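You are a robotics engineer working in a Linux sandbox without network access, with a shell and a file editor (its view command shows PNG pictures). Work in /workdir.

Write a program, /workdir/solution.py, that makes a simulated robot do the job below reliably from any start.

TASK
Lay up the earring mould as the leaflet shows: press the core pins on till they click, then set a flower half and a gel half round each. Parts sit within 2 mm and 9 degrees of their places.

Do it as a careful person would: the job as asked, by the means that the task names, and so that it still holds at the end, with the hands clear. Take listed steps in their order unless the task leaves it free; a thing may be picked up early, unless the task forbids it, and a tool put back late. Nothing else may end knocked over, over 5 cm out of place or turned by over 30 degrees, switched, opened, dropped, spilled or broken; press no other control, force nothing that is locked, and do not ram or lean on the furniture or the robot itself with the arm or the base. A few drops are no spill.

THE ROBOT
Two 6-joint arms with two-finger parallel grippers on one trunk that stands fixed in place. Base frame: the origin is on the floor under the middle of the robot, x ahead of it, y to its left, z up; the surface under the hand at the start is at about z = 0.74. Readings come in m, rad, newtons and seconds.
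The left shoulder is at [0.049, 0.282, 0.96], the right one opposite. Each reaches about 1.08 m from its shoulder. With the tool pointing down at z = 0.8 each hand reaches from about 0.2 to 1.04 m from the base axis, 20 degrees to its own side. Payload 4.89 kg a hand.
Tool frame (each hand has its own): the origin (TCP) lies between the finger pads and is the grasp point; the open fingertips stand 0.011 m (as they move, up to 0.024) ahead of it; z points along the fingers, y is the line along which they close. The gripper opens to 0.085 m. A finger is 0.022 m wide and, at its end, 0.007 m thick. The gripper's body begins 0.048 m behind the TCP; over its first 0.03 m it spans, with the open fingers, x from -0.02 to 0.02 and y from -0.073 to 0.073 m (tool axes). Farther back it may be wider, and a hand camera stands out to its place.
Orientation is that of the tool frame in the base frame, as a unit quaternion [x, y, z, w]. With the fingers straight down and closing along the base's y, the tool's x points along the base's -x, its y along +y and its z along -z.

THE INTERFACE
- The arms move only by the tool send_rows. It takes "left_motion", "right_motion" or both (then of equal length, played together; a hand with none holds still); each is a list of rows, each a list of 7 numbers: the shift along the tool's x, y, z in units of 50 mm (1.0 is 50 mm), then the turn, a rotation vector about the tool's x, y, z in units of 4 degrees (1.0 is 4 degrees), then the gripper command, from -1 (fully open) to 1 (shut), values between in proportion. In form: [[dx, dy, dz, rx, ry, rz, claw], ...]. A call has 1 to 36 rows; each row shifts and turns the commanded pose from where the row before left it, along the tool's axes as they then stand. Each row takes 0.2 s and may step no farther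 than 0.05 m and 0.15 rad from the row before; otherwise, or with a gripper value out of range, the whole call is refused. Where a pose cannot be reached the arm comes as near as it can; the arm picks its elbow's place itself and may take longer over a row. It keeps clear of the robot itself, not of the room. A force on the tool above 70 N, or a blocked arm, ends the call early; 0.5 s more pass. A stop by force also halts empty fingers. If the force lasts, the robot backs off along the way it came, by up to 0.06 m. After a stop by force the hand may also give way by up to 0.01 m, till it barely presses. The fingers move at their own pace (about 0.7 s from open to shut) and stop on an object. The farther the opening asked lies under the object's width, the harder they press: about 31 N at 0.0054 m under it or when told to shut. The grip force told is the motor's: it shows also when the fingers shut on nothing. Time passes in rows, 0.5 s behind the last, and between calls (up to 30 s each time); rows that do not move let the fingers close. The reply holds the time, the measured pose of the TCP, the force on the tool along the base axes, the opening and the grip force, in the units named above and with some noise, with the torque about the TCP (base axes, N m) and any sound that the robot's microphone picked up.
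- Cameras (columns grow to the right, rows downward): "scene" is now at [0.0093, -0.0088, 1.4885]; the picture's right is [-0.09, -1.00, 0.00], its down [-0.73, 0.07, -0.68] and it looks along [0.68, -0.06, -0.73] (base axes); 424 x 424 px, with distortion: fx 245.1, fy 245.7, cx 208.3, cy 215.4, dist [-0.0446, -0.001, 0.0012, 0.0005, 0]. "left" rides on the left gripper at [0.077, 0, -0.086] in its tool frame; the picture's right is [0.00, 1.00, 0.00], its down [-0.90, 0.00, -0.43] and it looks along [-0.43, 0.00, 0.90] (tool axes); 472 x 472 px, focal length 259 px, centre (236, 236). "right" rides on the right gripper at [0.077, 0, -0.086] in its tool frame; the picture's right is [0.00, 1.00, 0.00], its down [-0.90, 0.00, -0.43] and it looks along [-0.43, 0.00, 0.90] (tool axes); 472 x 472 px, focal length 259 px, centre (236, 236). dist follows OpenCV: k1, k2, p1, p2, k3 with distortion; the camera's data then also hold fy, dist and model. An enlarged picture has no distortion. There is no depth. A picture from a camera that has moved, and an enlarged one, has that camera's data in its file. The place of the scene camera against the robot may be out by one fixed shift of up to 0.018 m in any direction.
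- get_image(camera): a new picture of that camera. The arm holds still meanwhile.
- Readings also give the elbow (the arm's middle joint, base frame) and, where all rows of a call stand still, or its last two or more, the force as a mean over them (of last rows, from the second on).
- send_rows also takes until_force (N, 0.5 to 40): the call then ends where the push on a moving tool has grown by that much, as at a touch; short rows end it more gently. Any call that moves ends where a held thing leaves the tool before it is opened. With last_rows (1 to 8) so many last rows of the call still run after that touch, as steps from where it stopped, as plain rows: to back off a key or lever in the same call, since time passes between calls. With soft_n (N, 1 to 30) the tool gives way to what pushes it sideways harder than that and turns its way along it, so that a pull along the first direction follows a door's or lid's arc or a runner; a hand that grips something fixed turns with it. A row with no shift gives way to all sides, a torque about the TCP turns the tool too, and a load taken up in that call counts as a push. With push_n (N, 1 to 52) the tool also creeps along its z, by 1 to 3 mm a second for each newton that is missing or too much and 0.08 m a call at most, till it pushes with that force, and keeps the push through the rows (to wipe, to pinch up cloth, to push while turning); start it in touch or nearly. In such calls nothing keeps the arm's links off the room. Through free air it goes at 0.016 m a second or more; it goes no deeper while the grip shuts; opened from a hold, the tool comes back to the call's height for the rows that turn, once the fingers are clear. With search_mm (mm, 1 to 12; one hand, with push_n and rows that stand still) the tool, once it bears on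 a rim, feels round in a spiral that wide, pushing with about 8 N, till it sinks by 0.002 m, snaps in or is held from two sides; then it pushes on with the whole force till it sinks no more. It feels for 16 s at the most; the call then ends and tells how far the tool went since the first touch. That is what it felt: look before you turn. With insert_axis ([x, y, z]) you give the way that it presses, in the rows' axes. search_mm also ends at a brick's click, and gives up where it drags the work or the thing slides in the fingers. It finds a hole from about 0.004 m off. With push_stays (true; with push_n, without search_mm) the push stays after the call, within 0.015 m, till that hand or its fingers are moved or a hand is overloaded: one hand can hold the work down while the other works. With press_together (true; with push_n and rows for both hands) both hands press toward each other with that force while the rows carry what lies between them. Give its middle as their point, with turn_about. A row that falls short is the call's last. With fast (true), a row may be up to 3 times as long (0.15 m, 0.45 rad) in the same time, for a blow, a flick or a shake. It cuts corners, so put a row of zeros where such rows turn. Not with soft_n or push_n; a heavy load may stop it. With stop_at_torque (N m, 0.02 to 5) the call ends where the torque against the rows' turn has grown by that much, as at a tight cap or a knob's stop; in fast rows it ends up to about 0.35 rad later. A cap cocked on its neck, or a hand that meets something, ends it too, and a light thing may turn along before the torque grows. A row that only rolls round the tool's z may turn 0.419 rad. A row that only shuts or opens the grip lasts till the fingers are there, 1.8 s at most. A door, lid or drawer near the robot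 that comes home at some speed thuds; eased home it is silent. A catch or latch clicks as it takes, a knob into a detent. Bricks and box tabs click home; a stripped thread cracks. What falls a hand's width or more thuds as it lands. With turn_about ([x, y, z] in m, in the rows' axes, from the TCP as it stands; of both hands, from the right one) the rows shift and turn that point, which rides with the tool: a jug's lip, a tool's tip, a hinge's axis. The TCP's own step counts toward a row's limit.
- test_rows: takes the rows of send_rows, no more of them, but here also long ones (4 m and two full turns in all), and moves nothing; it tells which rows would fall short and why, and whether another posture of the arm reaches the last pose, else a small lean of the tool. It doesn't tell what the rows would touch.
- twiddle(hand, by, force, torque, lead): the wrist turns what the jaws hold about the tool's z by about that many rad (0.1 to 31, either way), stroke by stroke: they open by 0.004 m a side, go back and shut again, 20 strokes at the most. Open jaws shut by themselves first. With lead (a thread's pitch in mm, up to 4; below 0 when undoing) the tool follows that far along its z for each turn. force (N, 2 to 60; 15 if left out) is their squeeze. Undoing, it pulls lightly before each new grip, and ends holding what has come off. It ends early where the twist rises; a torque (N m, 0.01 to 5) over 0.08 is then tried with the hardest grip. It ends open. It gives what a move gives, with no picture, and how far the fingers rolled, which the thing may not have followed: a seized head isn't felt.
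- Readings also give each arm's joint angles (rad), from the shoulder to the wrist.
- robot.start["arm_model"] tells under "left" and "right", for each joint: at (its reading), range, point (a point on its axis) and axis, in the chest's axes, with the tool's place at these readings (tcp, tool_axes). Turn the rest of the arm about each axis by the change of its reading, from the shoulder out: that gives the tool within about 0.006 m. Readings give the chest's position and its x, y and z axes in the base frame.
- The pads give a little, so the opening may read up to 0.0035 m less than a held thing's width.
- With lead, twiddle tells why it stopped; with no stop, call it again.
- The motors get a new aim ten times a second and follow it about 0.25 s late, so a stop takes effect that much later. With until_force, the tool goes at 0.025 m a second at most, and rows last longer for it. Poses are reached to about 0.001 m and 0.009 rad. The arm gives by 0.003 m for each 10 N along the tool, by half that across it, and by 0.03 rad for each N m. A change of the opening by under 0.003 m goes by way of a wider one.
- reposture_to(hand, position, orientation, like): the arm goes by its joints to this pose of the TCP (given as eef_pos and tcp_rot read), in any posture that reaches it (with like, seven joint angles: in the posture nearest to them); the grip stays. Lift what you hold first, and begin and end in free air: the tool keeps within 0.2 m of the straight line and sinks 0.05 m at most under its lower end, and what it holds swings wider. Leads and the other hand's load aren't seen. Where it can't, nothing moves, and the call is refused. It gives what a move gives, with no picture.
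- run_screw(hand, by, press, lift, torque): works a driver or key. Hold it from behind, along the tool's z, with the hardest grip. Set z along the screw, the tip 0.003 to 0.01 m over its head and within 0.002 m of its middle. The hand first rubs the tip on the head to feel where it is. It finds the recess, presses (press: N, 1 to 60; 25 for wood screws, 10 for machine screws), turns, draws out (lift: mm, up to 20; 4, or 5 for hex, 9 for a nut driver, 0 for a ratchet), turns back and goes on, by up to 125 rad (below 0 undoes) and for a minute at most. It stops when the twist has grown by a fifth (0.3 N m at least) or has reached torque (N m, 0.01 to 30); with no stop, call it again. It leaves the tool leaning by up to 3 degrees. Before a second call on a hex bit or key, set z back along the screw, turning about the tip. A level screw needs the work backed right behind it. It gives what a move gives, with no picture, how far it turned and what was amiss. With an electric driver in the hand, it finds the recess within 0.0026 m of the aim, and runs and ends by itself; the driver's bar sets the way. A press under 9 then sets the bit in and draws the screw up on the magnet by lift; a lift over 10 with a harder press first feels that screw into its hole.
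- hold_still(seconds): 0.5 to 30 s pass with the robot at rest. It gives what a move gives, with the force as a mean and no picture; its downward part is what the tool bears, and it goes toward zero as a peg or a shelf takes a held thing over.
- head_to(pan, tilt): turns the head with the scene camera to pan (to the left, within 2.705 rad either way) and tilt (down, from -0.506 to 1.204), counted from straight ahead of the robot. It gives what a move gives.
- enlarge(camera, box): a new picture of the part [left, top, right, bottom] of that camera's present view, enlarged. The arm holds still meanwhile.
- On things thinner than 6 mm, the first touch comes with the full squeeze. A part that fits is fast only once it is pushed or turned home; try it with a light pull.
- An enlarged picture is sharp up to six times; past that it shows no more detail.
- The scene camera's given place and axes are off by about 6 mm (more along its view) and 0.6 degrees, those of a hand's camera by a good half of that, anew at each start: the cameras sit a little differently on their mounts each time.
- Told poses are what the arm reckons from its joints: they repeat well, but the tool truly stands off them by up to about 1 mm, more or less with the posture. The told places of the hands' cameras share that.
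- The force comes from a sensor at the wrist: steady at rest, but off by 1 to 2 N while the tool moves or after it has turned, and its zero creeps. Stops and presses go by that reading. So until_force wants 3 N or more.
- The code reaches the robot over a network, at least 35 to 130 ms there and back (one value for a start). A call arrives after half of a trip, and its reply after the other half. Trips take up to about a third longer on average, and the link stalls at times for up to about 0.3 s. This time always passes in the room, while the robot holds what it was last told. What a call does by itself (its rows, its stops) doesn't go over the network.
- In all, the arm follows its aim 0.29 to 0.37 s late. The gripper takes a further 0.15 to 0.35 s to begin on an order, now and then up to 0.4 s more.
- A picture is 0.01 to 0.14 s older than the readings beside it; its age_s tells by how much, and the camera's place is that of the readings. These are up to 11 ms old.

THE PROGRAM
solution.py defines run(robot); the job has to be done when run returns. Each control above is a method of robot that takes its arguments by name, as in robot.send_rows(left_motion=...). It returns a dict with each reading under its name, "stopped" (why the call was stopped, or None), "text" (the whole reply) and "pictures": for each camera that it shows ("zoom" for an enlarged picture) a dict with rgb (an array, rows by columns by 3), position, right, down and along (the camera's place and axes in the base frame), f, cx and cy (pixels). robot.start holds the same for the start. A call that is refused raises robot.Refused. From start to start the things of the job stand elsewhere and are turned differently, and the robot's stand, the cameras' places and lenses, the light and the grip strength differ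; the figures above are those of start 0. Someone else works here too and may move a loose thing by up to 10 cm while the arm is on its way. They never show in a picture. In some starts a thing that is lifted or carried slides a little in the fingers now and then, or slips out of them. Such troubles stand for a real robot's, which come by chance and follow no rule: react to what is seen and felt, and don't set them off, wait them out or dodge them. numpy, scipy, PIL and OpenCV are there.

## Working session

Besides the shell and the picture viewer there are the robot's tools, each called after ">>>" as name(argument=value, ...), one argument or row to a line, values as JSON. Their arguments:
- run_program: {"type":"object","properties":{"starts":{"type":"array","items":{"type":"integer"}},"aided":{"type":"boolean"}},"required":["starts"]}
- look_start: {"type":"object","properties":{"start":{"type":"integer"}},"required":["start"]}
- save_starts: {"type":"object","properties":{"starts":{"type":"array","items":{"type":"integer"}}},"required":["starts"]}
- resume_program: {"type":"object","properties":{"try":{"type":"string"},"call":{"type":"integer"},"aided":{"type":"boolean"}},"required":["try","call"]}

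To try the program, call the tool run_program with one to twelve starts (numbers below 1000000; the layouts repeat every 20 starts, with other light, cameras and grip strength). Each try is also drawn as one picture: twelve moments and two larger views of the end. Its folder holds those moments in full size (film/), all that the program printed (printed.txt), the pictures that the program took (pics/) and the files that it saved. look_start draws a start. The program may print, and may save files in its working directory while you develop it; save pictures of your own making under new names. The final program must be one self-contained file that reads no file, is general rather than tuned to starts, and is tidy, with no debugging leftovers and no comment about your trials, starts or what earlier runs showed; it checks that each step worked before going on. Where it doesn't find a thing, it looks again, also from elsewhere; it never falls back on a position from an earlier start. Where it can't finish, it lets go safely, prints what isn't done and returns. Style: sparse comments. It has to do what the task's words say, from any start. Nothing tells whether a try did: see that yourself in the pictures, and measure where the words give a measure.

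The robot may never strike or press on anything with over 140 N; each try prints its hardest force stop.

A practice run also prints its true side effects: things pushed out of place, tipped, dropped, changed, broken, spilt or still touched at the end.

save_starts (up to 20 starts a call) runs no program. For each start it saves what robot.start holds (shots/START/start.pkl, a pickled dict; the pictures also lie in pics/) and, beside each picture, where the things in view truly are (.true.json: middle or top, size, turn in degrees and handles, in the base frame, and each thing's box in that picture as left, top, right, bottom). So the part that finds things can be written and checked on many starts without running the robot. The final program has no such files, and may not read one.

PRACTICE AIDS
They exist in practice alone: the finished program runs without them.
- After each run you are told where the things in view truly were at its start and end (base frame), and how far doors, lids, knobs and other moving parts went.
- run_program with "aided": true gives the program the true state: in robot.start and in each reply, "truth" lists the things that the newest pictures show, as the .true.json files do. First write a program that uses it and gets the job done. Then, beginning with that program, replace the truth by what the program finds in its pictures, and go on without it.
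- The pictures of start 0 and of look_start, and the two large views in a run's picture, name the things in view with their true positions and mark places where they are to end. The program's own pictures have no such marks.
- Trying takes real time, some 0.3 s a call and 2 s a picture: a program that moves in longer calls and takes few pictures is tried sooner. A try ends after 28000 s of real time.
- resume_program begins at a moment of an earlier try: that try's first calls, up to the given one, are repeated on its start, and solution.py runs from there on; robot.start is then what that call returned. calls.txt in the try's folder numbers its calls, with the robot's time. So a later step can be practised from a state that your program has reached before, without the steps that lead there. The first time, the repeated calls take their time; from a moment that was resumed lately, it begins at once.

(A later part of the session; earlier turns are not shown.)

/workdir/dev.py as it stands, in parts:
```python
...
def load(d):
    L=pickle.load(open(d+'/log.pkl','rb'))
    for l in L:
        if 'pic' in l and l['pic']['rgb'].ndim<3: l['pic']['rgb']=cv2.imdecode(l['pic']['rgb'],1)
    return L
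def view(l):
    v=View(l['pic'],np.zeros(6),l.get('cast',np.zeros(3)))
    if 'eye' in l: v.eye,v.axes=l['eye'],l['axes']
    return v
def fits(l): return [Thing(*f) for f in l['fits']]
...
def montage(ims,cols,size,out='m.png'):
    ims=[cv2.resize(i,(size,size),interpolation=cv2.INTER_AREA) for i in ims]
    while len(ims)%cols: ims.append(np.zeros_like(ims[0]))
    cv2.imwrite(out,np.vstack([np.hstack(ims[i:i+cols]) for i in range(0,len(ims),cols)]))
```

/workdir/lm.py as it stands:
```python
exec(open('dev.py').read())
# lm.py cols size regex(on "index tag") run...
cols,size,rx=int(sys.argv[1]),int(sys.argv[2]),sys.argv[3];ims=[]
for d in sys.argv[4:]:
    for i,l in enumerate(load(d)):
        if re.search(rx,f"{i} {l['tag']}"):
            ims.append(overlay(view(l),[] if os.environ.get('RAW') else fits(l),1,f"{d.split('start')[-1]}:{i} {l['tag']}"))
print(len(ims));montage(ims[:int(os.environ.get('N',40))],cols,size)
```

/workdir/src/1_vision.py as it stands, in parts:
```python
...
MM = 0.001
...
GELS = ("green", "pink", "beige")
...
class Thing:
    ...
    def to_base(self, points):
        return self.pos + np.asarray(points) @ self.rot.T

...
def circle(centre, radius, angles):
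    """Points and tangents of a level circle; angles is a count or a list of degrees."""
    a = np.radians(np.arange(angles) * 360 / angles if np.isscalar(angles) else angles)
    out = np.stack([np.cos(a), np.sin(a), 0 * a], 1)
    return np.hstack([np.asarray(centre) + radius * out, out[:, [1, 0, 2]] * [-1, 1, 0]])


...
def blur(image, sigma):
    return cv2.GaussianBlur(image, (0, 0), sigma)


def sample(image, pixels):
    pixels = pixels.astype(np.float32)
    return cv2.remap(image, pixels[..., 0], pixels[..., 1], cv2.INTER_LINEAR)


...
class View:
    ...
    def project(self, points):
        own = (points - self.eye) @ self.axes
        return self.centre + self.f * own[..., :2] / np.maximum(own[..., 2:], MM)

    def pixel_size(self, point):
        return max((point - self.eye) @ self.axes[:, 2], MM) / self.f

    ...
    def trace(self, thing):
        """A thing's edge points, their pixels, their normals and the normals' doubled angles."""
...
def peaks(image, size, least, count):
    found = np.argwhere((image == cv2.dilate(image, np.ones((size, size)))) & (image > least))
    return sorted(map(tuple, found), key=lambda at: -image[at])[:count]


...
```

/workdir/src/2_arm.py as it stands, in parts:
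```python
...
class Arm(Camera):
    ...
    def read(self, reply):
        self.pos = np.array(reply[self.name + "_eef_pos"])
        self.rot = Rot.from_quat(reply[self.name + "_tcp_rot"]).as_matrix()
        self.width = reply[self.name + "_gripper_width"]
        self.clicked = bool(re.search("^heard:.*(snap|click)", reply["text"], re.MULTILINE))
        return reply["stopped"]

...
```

View /workdir/m.png

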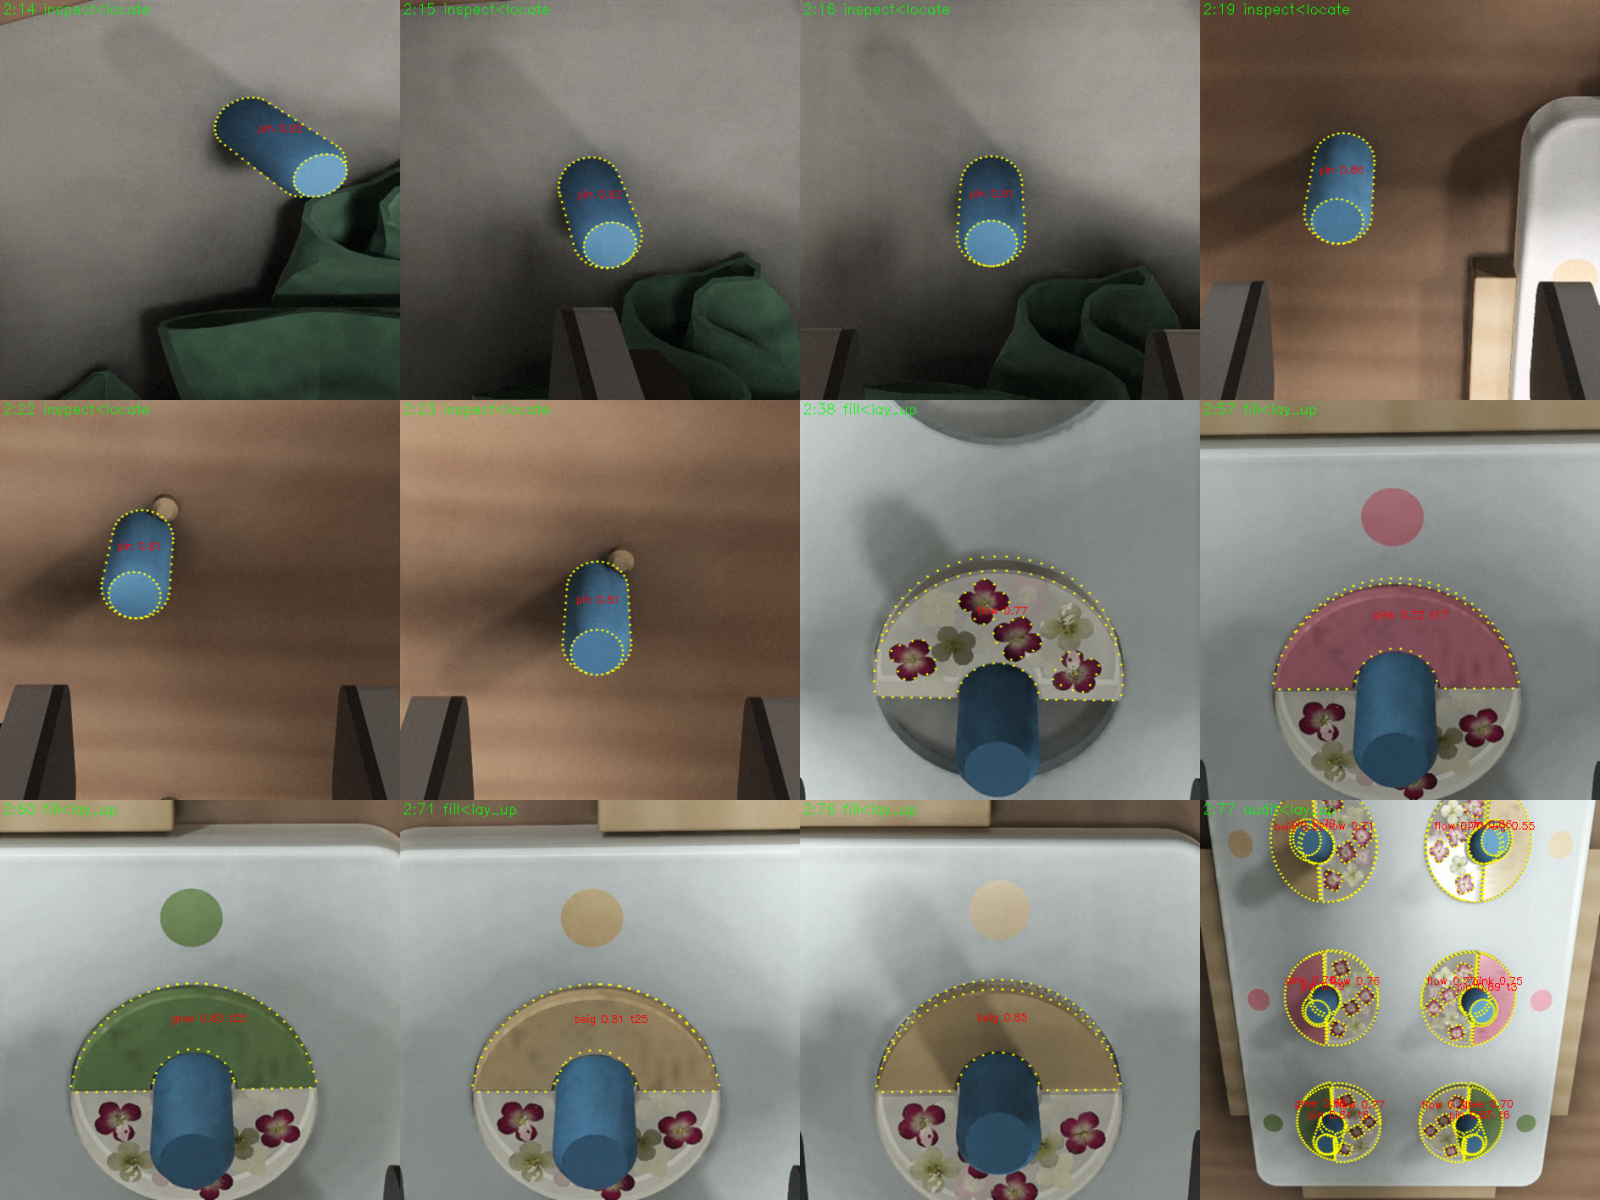

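```bash
cd /workdir && cat > t6.py <<'E'
exec(open('dev.py').read())
def crop(l,t,span=.045,size=520,ov=True):
    v=view(l);c=v.project(t.middle);h=span/2/v.pixel_size(t.middle);k=size/2/h
    A=np.array([[k,0,size/2-k*c[0]],[0,k,size/2-k*c[1]]]);im=cv2.warpAffine(np.uint8(255*(l['pic']['rgb'][...,::-1]/255)**.7),A,(size,size),flags=cv2.INTER_CUBIC)
    if ov:
        for u in v.trace(t)[1]@A[:,:2].T+A[:,2]: cv2.circle(im,tuple(int(a) for a in np.round(u*16)),14,(0,255,255),-1,cv2.LINE_AA,4)
    return im
if __name__=='__main__':
    L=load('runs/012_start2');L5=load('runs/012_start5')
    ly=[l for l in L5 if 'inspect' in l['tag'] and l['fits'] and fits(l)[0].kind=='pin' and fits(l)[0].tilt>45]
    print(len(ly))
    montage([crop(L[i],fits(L[i])[0]) for i in (55,58,62,73)]+[crop(ly[-1],fits(ly[-1])[0],.03),crop(L[29],fits(L[29])[0],.03)],3,500)
E
python t6.py; grep -v find_parts runs/012_start5/out.txt | grep -B8 -A32 -m1 '> stand_up' | cut -c1-150; grep -A14 -m1 '> calib' runs/012_start5/out.txt | grep -v pic| cut -c1-120
```

```text
5
  #104 t141.8 l travel<locate [427.5, -116.5, 823.3] [2.7, -0.1, 0.2] F [0.2, -0.2, -0.9] w 35.7 0.0  
> inspect pin@[427.7, -116.5, 744.2] h-177.5 t91.0 m0.92 0.07
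  #105 pic 37 inspect<locate
< inspect pin@[428.1, -116.7, 744.0] h-177.6 t90.6 m0.92
< locate pin@[428.1, -116.7, 744.0] h-177.6 t90.6 m0.92
  #106 t143.4 l travel<take [427.6, -116.1, 824.2] [2.2, -0.1, 0.1] F [-0.2, 0.2, -1.0] w 19.5 0.1  
  #107 t146.5 l take<fill [428.4, -116.6, 764.0] [2.2, -0.1, 0.1] F [0.4, -0.6, 0.6] w 19.5 0.1 {'until_force': 5} 
  #108 t147.7 l grip<take [428.4, -116.6, 764.2] [2.2, -0.1, 0.1] F [0.4, -0.7, 0.4] w 10.8 25.5  
> stand_up
> put_down [347.9, -119.9, 737.8]
  #109 t151.6 l travel<carry [347.4, -119.5, 812.7] [115.1, 0.1, 0.1] F [1.8, -0.5, -1.1] w 10.8 25.9  
  #110 t152.4 l put_down<stand_up [347.2, -119.5, 781.8] [114.9, 0.1, 0.1] F [1.1, -0.7, -0.9] w 10.8 25.6  
  #111 t155.2 l lower<put_down [347.6, -119.5, 764.1] [114.9, 0.1, 0.1] F [-0.4, -0.7, 0.2] w 10.8 25.8 {'until_force': 3} ['stopped in row 11 (left h
  #112 t156.6 l grip<let_go [347.7, -119.5, 764.1] [114.9, 0.1, 0.1] F [-0.1, -0.4, 0.0] w 18.0 0.1  
  #113 t157.7 l let_go<put_down [347.5, -119.1, 823.9] [114.9, 0.1, 0.1] F [0.1, -0.4, -0.3] w 18.0 0.1  
< put_down pin@[347.7, -119.8, 743.9] h-64.8 t90.4 m0.92
> locate pin@[347.7, -119.8, 743.9] h-64.8 t90.4 m0.92
  #114 t162.7 l travel<locate [347.5, -119.6, 824.0] [-64.7, -0.0, 0.2] F [-1.8, 0.8, 1.8] w 36.0 0.1  
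> inspect pin@[347.7, -119.8, 743.9] h-64.8 t90.4 m0.92 0.07
  #115 pic 38 inspect<locate
< inspect pin@[346.7, -119.0, 742.5] h-65.8 t84.8 m0.85
< locate pin@[346.7, -119.0, 742.5] h-65.8 t84.8 m0.85
< stand_up None
< fill None
> fill pin 5 pin@[346.7, -119.0, 742.5] h-65.8 t84.8 m0.85
> locate pin@[346.7, -119.0, 742.5] h-65.8 t84.8 m0.85
  #116 t163.8 l travel<locate [346.5, -118.7, 823.7] [-65.6, -0.0, 0.2] F [-1.6, 1.4, 2.0] w 36.0 0.2  
> inspect pin@[346.7, -119.0, 742.5] h-65.8 t84.8 m0.85 0.07
  #117 pic 39 inspect<locate
< inspect pin@[346.7, -119.1, 742.7] h-65.9 t84.8 m0.85
< locate pin@[346.7, -119.1, 742.7] h-65.9 t84.8 m0.85
  #118 t165.4 l travel<take [346.5, -118.8, 823.8] [-65.5, -0.0, 0.2] F [-1.6, 1.2, 1.9] w 20.1 0.1  
  #119 t169.0 l take<fill [346.7, -118.8, 764.2] [-66.1, 0.1, 0.2] F [-0.6, -1.0, 0.7] w 20.1 0.1 {'until_force': 5} ['stopped in row 13 (left hand): 
  #120 t169.8 l take<fill [346.7, -118.8, 764.2] [-66.1, 0.1, 0.2] F [-0.4, -0.7, 0.4] w 20.1 0.1  
  #121 t171.1 l grip<take [346.6, -118.6, 764.3] [-65.9, 0.1, 0.1] F [0.1, -0.1, 0.4] w 10.8 25.6  
> stand_up
> put_down [347.9, -119.9, 737.8]
  #122 t173.7 l travel<carry [347.4, -119.8, 813.4] [-0.0, 0.0, -0.2] F [0.5, -0.1, -0.9] w 10.8 25.1  
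  #123 t174.6 l put_down<stand_up [347.3, -119.9, 782.9] [-0.1, -0.1, -0.3] F [0.3, -0.3, 0.2] w 10.8 26.1  
  #124 t177.5 l lower<put_down [347.4, -120.4, 764.2] [-0.1, -0.0, -0.2] F [0.1, -0.5, -0.3] w 10.8 26.6 {'until_force': 3} ['stopped in row 11 (left 
  #125 t178.8 l grip<let_go [347.3, -120.4, 764.2] [-0.1, -0.0, -0.2] F [-0.1, -0.7, -0.8] w 18.0 0.0  
> calibrate right
  #11 t19.0 r travel<face [561.8, -85.5, 883.3] [-90.2, -0.1, -0.1] F [-1.0, 2.9, 1.7] w 85.2 0.1  
< fit_mould mould@[561.0, -74.2, 762.3] h0.8 t0.9 m0.38
  #13 t22.4 r travel<face [643.4, -49.8, 857.5] [-0.1, 25.2, -0.0] F [1.0, 0.1, -0.6] w 85.2 0.1  
< fit_mould mould@[560.6, -74.3, 756.4] h0.2 t0.4 m0.91
  #15 t24.6 r travel<face [566.3, -50.2, 889.3] [0.3, -15.2, -0.1] F [1.4, -0.7, 2.2] w 85.2 0.1  
< fit_mould mould@[565.1, -74.4, 757.3] h0.1 t0.2 m0.93
  #17 t27.9 r travel<face [561.8, -13.8, 883.7] [90.0, 0.0, 0.2] F [2.1, -3.5, -0.3] w 85.2 0.1  
< fit_mould mould@[560.7, -71.4, 756.7] h0.2 t0.3 m0.94
  #19 t30.1 r travel<face [600.7, -11.0, 875.9] [45.1, 10.0, -0.1] F [0.9, -2.0, -0.9] w 85.2 0.1  
```

View /workdir/m.png

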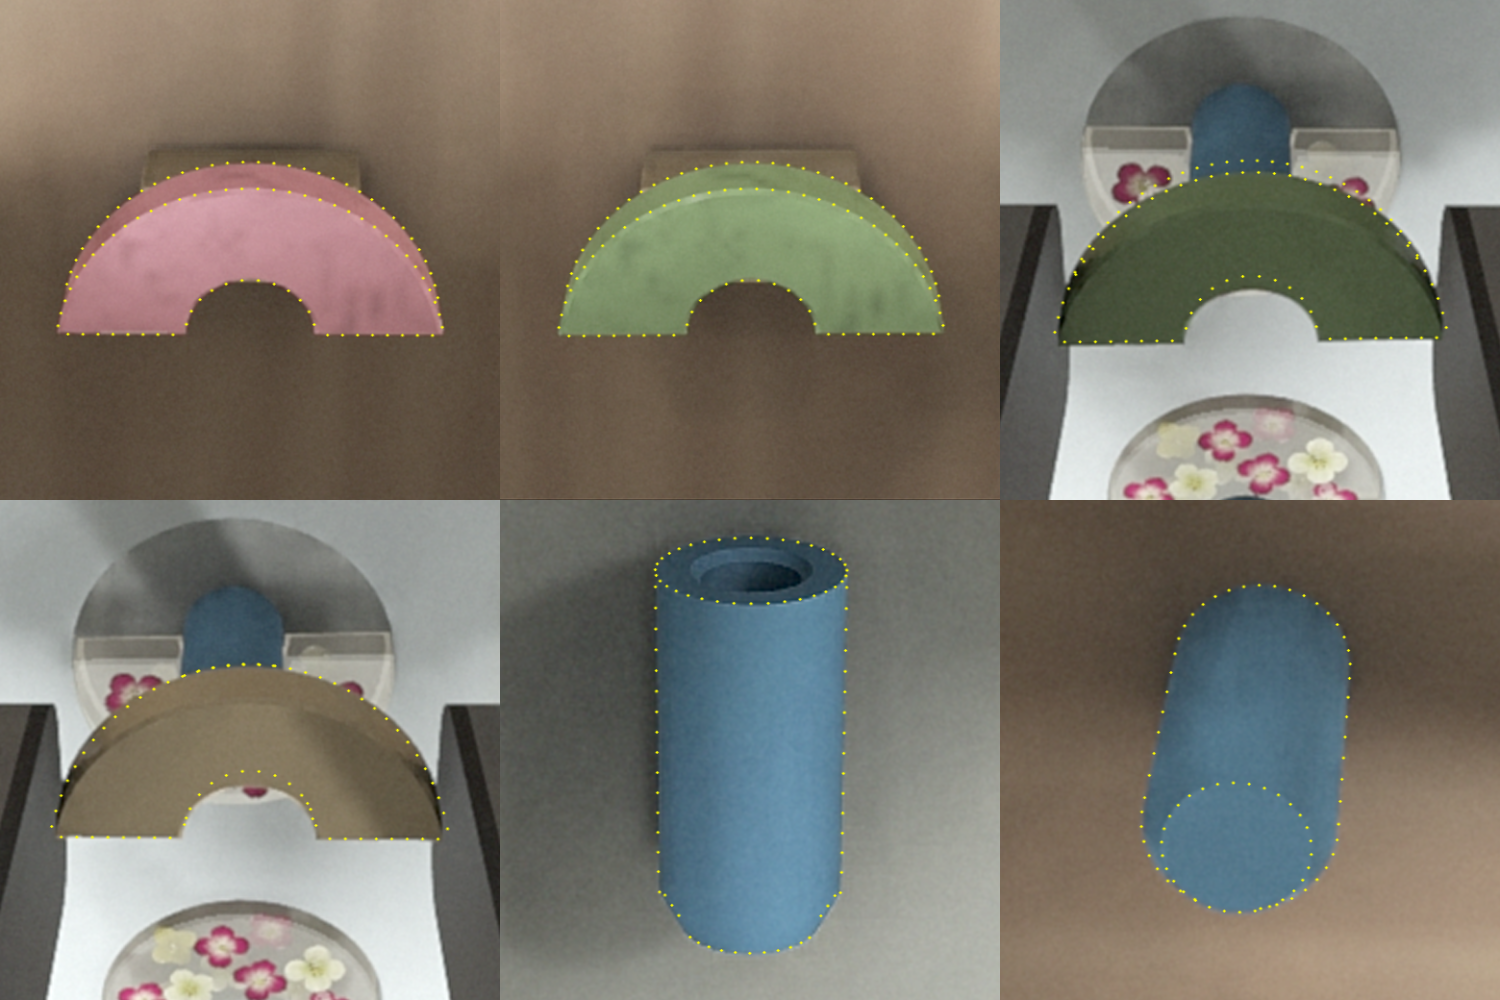

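```bash
cd /workdir && grep -B3 'MISHAP.*slipped' runs/012_start0/out.txt | cut -c1-330; grep -E '^  mould' runs/012_start0/out.txt | cut -c28-100 | head -22; grep -B2 'MISHAP.*close' runs/012_start0/out.txt | cut -c1-130 | head -4; grep -n -A12 'MISHAP.*slipped' runs/012_start0/out.txt | grep -E 'pic|< inspect' | cut -c1-100
```

```text
  #161 t236.0 r grip<take [631.5, 86.6, 784.6] [90.2, 0.2, 0.2] F [0.1, 0.0, 0.2] w 35.0 17.3  
> set_half flower 5
  #162 t239.1 r travel<carry [624.1, -15.8, 815.9] [12.7, -0.2, 0.1] F [2.1, -1.5, -2.0] w 31.2 0.1  ['stopped in row 13 (right hand): the held thing left the tool; the commanded pose is now the measured one']
MISHAP the flower part slipped out of the fingers
--
  #209 t310.0 r grip<take [632.5, -277.3, 783.4] [-90.0, 0.1, 0.1] F [-0.4, -0.6, 0.3] w 35.0 14.4  
> set_half gel 3
  #210 t312.9 r travel<carry [604.6, -231.1, 813.9] [-21.2, 0.1, 0.1] F [-2.0, 1.2, 2.3] w 30.8 0.1  ['stopped in row 12 (right hand): the held thing left the tool; the commanded pose is now the measured one']
MISHAP the pink part slipped out of the fingers
--
  #228 t338.5 r grip<take [495.6, -278.2, 784.3] [-90.5, -0.1, -0.2] F [-0.3, -0.2, 0.5] w 35.0 13.9  
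> set_half gel 5
  #229 t343.4 r travel<carry [596.2, -174.2, 815.6] [64.6, 0.3, 0.0] F [-4.5, 2.5, 4.4] w 30.8 0.1  ['stopped in row 22 (right hand): the held thing left the tool; the commanded pose is now the measured one']
MISHAP the green part slipped out of the fingers
--
  #235 t355.6 r grip<take [563.4, -278.4, 784.2] [-90.2, 0.2, -0.3] F [0.1, -0.1, -0.1] w 35.0 15.1  
> set_half gel 1
  #236 t360.6 r travel<carry [517.1, -176.1, 815.2] [62.9, 0.2, -0.3] F [-4.9, 2.6, 4.2] w 30.8 0.0  ['stopped in row 22 (right hand): the held thing left the tool; the commanded pose is now the measured one']
MISHAP the beige part slipped out of the fingers
28 held [-0.4, -0.5, 0.0] [ 0.  0. -0.] 0.81
.27 held [0.2, -0.3, 0.0] [ 0.  0. -0.] 0.84
33 held [-0.5, -0.6, 0.0] [ 0.    0.   -0.05] 0.81
3 held [-0.5, -0.5, 0.0] [0. 0. 0.] 0.8
.24 held [-2.2, 0.2, 2.2] [-1.89  1.27  0.11] 0.84
23 held [-1.0, -0.5, 0.0] [ 0.   -0.    0.09] 0.73
.32 held [0.3, -0.1, 0.0] [ 0.    0.   -0.55] 0.79
1 held [0.4, 0.4, 0.0] [0.   0.   0.49] 0.79
46 held [-0.1, -0.2, 0.0] [ 0.   -0.    0.99] 0.77
.45 held [-1.8, 0.2, -0.0] [ 0.   -0.   -0.03] 0.82
32 held [-0.6, -0.2, 0.0] [ 0.    0.   -0.22] 0.76
32 held [0.5, 0.3, 0.0] [-0.    0.    0.08] 0.82
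.37 held [-0.1, 0.9, -0.0] [  0.    -0.   -11.77] 0.74
3 held [-0.5, 0.5, 0.0] [ 0.   -0.   -0.44] 0.77
7 held [-0.1, 0.6, 0.0] [-0.   0.  -0.4] 0.72
7 held [0.2, -0.4, -2.0] [  0.01 -31.35   0.62] 0.78
36 held [-1.1, -0.7, -2.2] [  3.8  -30.7    1.42] 0.76
.36 held [-0.3, -0.1, 0.0] [0.   0.   0.02] 0.73
  #282 t429.5 r grip<take [574.9, -199.0, 786.5] [68.9, 0.1, 0.1] F [-0.1, 0.0, 0.6] w 30.8 0.1  
  #283 t431.3 r grip<take [574.9, -199.0, 786.5] [68.9, 0.1, 0.1] F [-0.1, 0.2, 0.0] w 45.6 0.1  
MISHAP the fingers did not close on the green part
--
397-  #165 pic 46 inspect<locate
399-< inspect None
401-  #166 pic 47 inspect<locate
403-< inspect flower@[621.9, 29.5, 762.3] h-111.0 t0.0 m0.77
559-  #213 pic 59 inspect<locate
561-< inspect beige@[563.8, -344.1, 762.3] h89.7 t0.0 m0.95
603-  #232 pic 63 inspect<locate
605-< inspect beige@[563.9, -273.9, 762.3] h90.0 t0.0 m0.95
618-  #239 pic 64 inspect<locate
620-< inspect pink@[614.9, -254.2, 754.3] h153.2 t0.0 m0.88
623-  #241 pic 65 inspect<locate
```

```bash
cd /workdir && python lm.py 4 380 '^(47|64|7[0-9]) ' runs/012_start0; ls runs/012_start0/film; sed -n 395,425p runs/012_start0/out.txt | grep -E '< insp|MISH' | cut -c1-100
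```

```text
12
00_0s.png
01_26s.png
02_51s.png
03_91s.png
04_115s.png
05_160s.png
06_198s.png
07_278s.png
08_343s.png
09_472s.png
10_553s.png
11_621s.png
< inspect None
< inspect flower@[621.9, 29.5, 762.3] h-111.0 t0.0 m0.77
< inspect flower@[625.5, 33.4, 754.3] h-111.1 t0.0 m0.90
```

View /workdir/m.png

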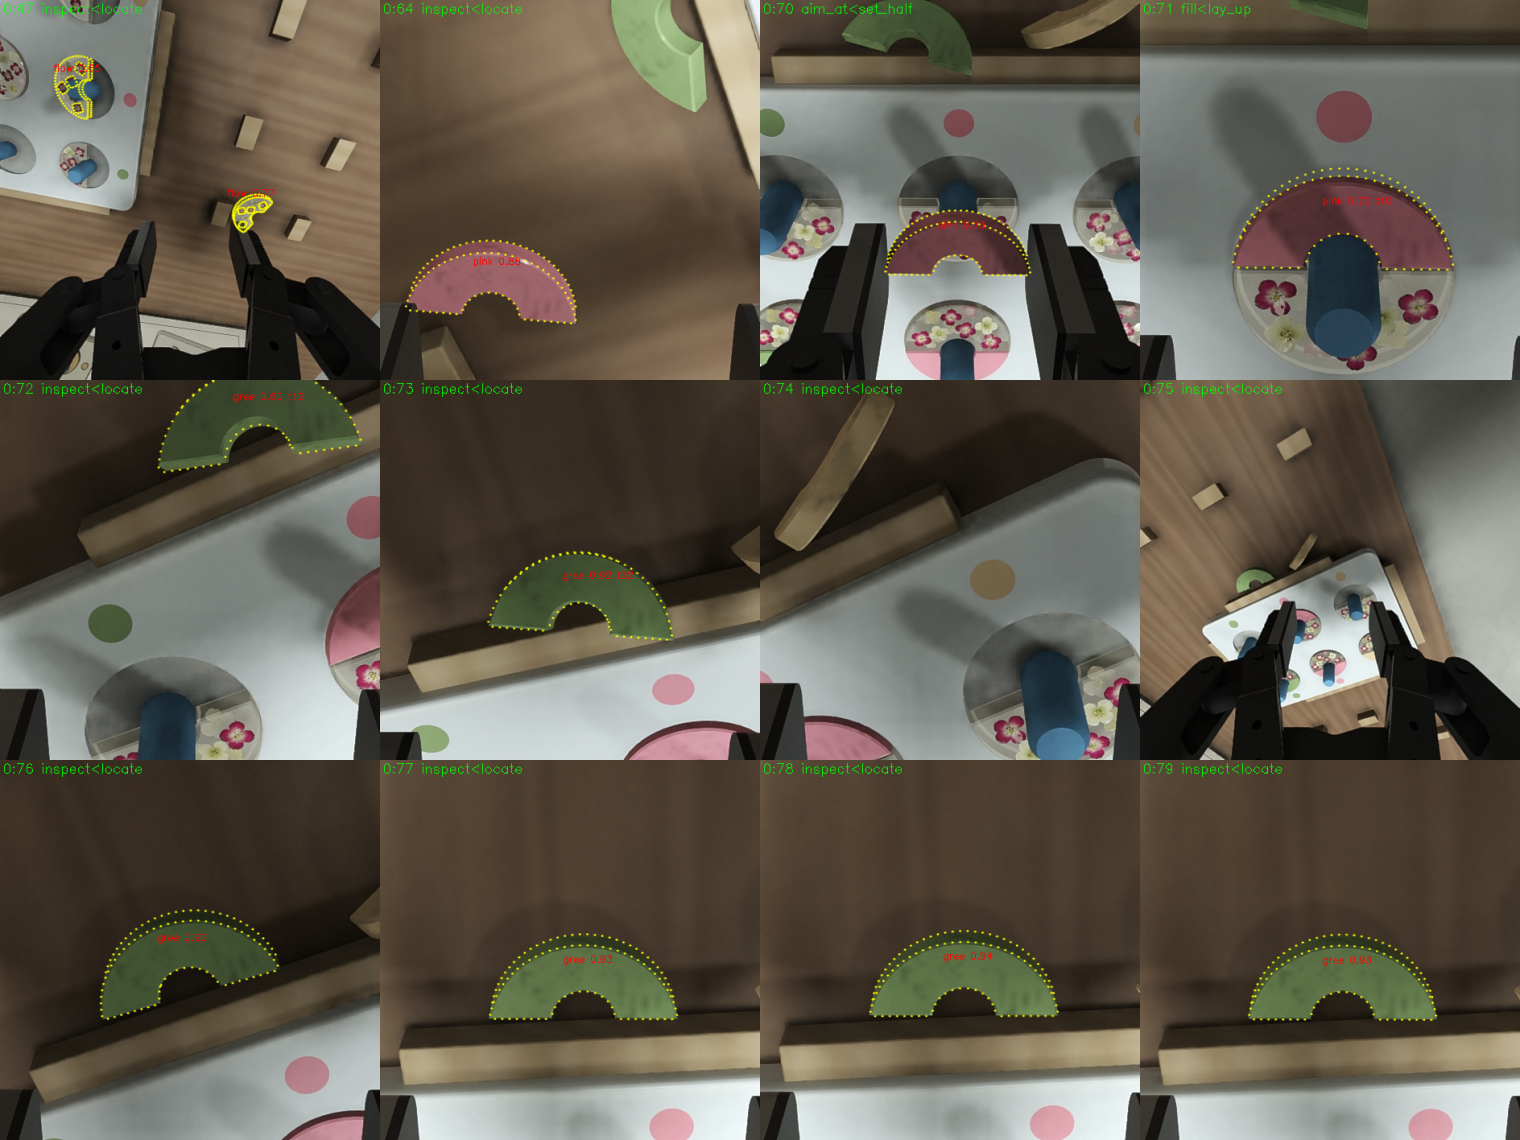

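```bash
cd /workdir && cat > t7.py <<'E'
exec(open('dev.py').read())
acc={};
xs,ys=np.meshgrid(np.arange(-2,18,.1),np.arange(-19,19,.1),indexing='ij')
for d in sorted(glob.glob('runs/012*')):
  for l in load(d):
    for t in fits(l):
      v=view(l)
      if 'inspect' in l['tag'] and t.kind in GELS and t.match>.88 and t.tilt<1 and v.pixel_size(t.pos)<.0002 and t.pos[2]>.756:
        b=sample(v.tone,v.project(t.to_base(np.dstack([xs,ys,0*xs+5.5])*MM)))[...,0]
        acc.setdefault(t.kind,[]).append(b-cv2.medianBlur(np.uint8(np.clip((b-np.median(b[90:130,140:240]))*300+128,0,255)),61)/300.+128/300-np.median(b[90:130,140:240]))
print({k:len(a) for k,a in acc.items()})
im=np.vstack([np.hstack([np.median(a,0) for a in acc.values()]),np.hstack([a[0] for a in acc.values()])])
cv2.imwrite('m.png',np.uint8(np.clip(im*900+180,0,255)))
m=blur(np.median(sum(acc.values(),[]),0).astype(np.float32),3)
ok=(np.hypot(xs+2.5,ys)<16)&(np.hypot(xs,ys)>7)&(xs>1.2)
print([(round(float(xs[a]),1),round(float(ys[a]),1),round(float(m[a]),3),round(float(m[a[0],380-a[1]]),3)) for a in peaks(-m*ok,9,.01,14)])
E
python t7.py
```

```text
{'pink': 8, 'green': 6, 'beige': 4}
[(10.7, 3.1, -0.012, 0.002)]
```

View /workdir/m.png

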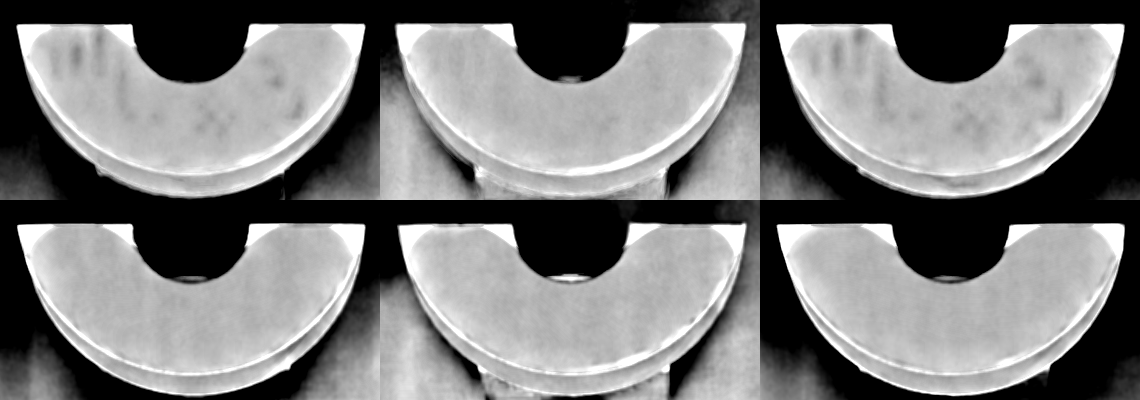

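```bash
cd /workdir && cat > t8.py <<'E'
exec(open('dev.py').read())
L=load('runs/012_start0');L9=[l for l in pickle.load(open('runs/009_start0/log.pkl','rb')) if l['tag']=='gel grip']
def c(im,x,y,w): 
    a=im[y:y+w,x:x+w,::-1].astype(float);return cv2.resize(np.uint8(np.clip(a*230/np.percentile(a,99.5),0,255)),(520,520),interpolation=cv2.INTER_CUBIC)
montage([c(L[74]['pic']['rgb'],0,0,220),c(L9[0]['pic']['rgb'],30,110,230),c(L[77]['pic']['rgb'],120,170,180)],3,460)
print([t for t in L[74]['truth'] if 'gel' in t['name']])
E
python t8.py
```

```text
[{'name': 'beige gel half', 'centre': [0.527, -0.209, 0.759], 'size': [0.015, 0.035, 0.006], 'yaw': 119.0, 'tilt': 90, 'foot_top_z': [0.752, 0.767]}, {'name': 'beige gel half', 'centre': [0.509, -0.089, 0.762], 'size': [0.015, 0.035, 0.006], 'yaw': -91.0, 'tilt': 0, 'foot_top_z': [0.759, 0.765]}, {'name': 'pink gel half', 'centre': [0.56, -0.162, 0.762], 'size': [0.015, 0.035, 0.006], 'yaw': 89.0, 'tilt': 0, 'foot_top_z': [0.759, 0.765]}, {'name': 'pink gel half', 'centre': [0.56, -0.09, 0.762], 'size': [0.015, 0.035, 0.006], 'yaw': -90.0, 'tilt': 0, 'foot_top_z': [0.759, 0.765]}, {'name': 'green gel half', 'centre': [0.575, -0.208, 0.755], 'size': [0.015, 0.035, 0.006], 'yaw': 86.0, 'tilt': 0, 'foot_top_z': [0.752, 0.757]}, {'name': 'green gel half', 'centre': [0.612, -0.09, 0.762], 'size': [0.015, 0.035, 0.006], 'yaw': -89.0, 'tilt': 0, 'foot_top_z': [0.759, 0.765]}]
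```

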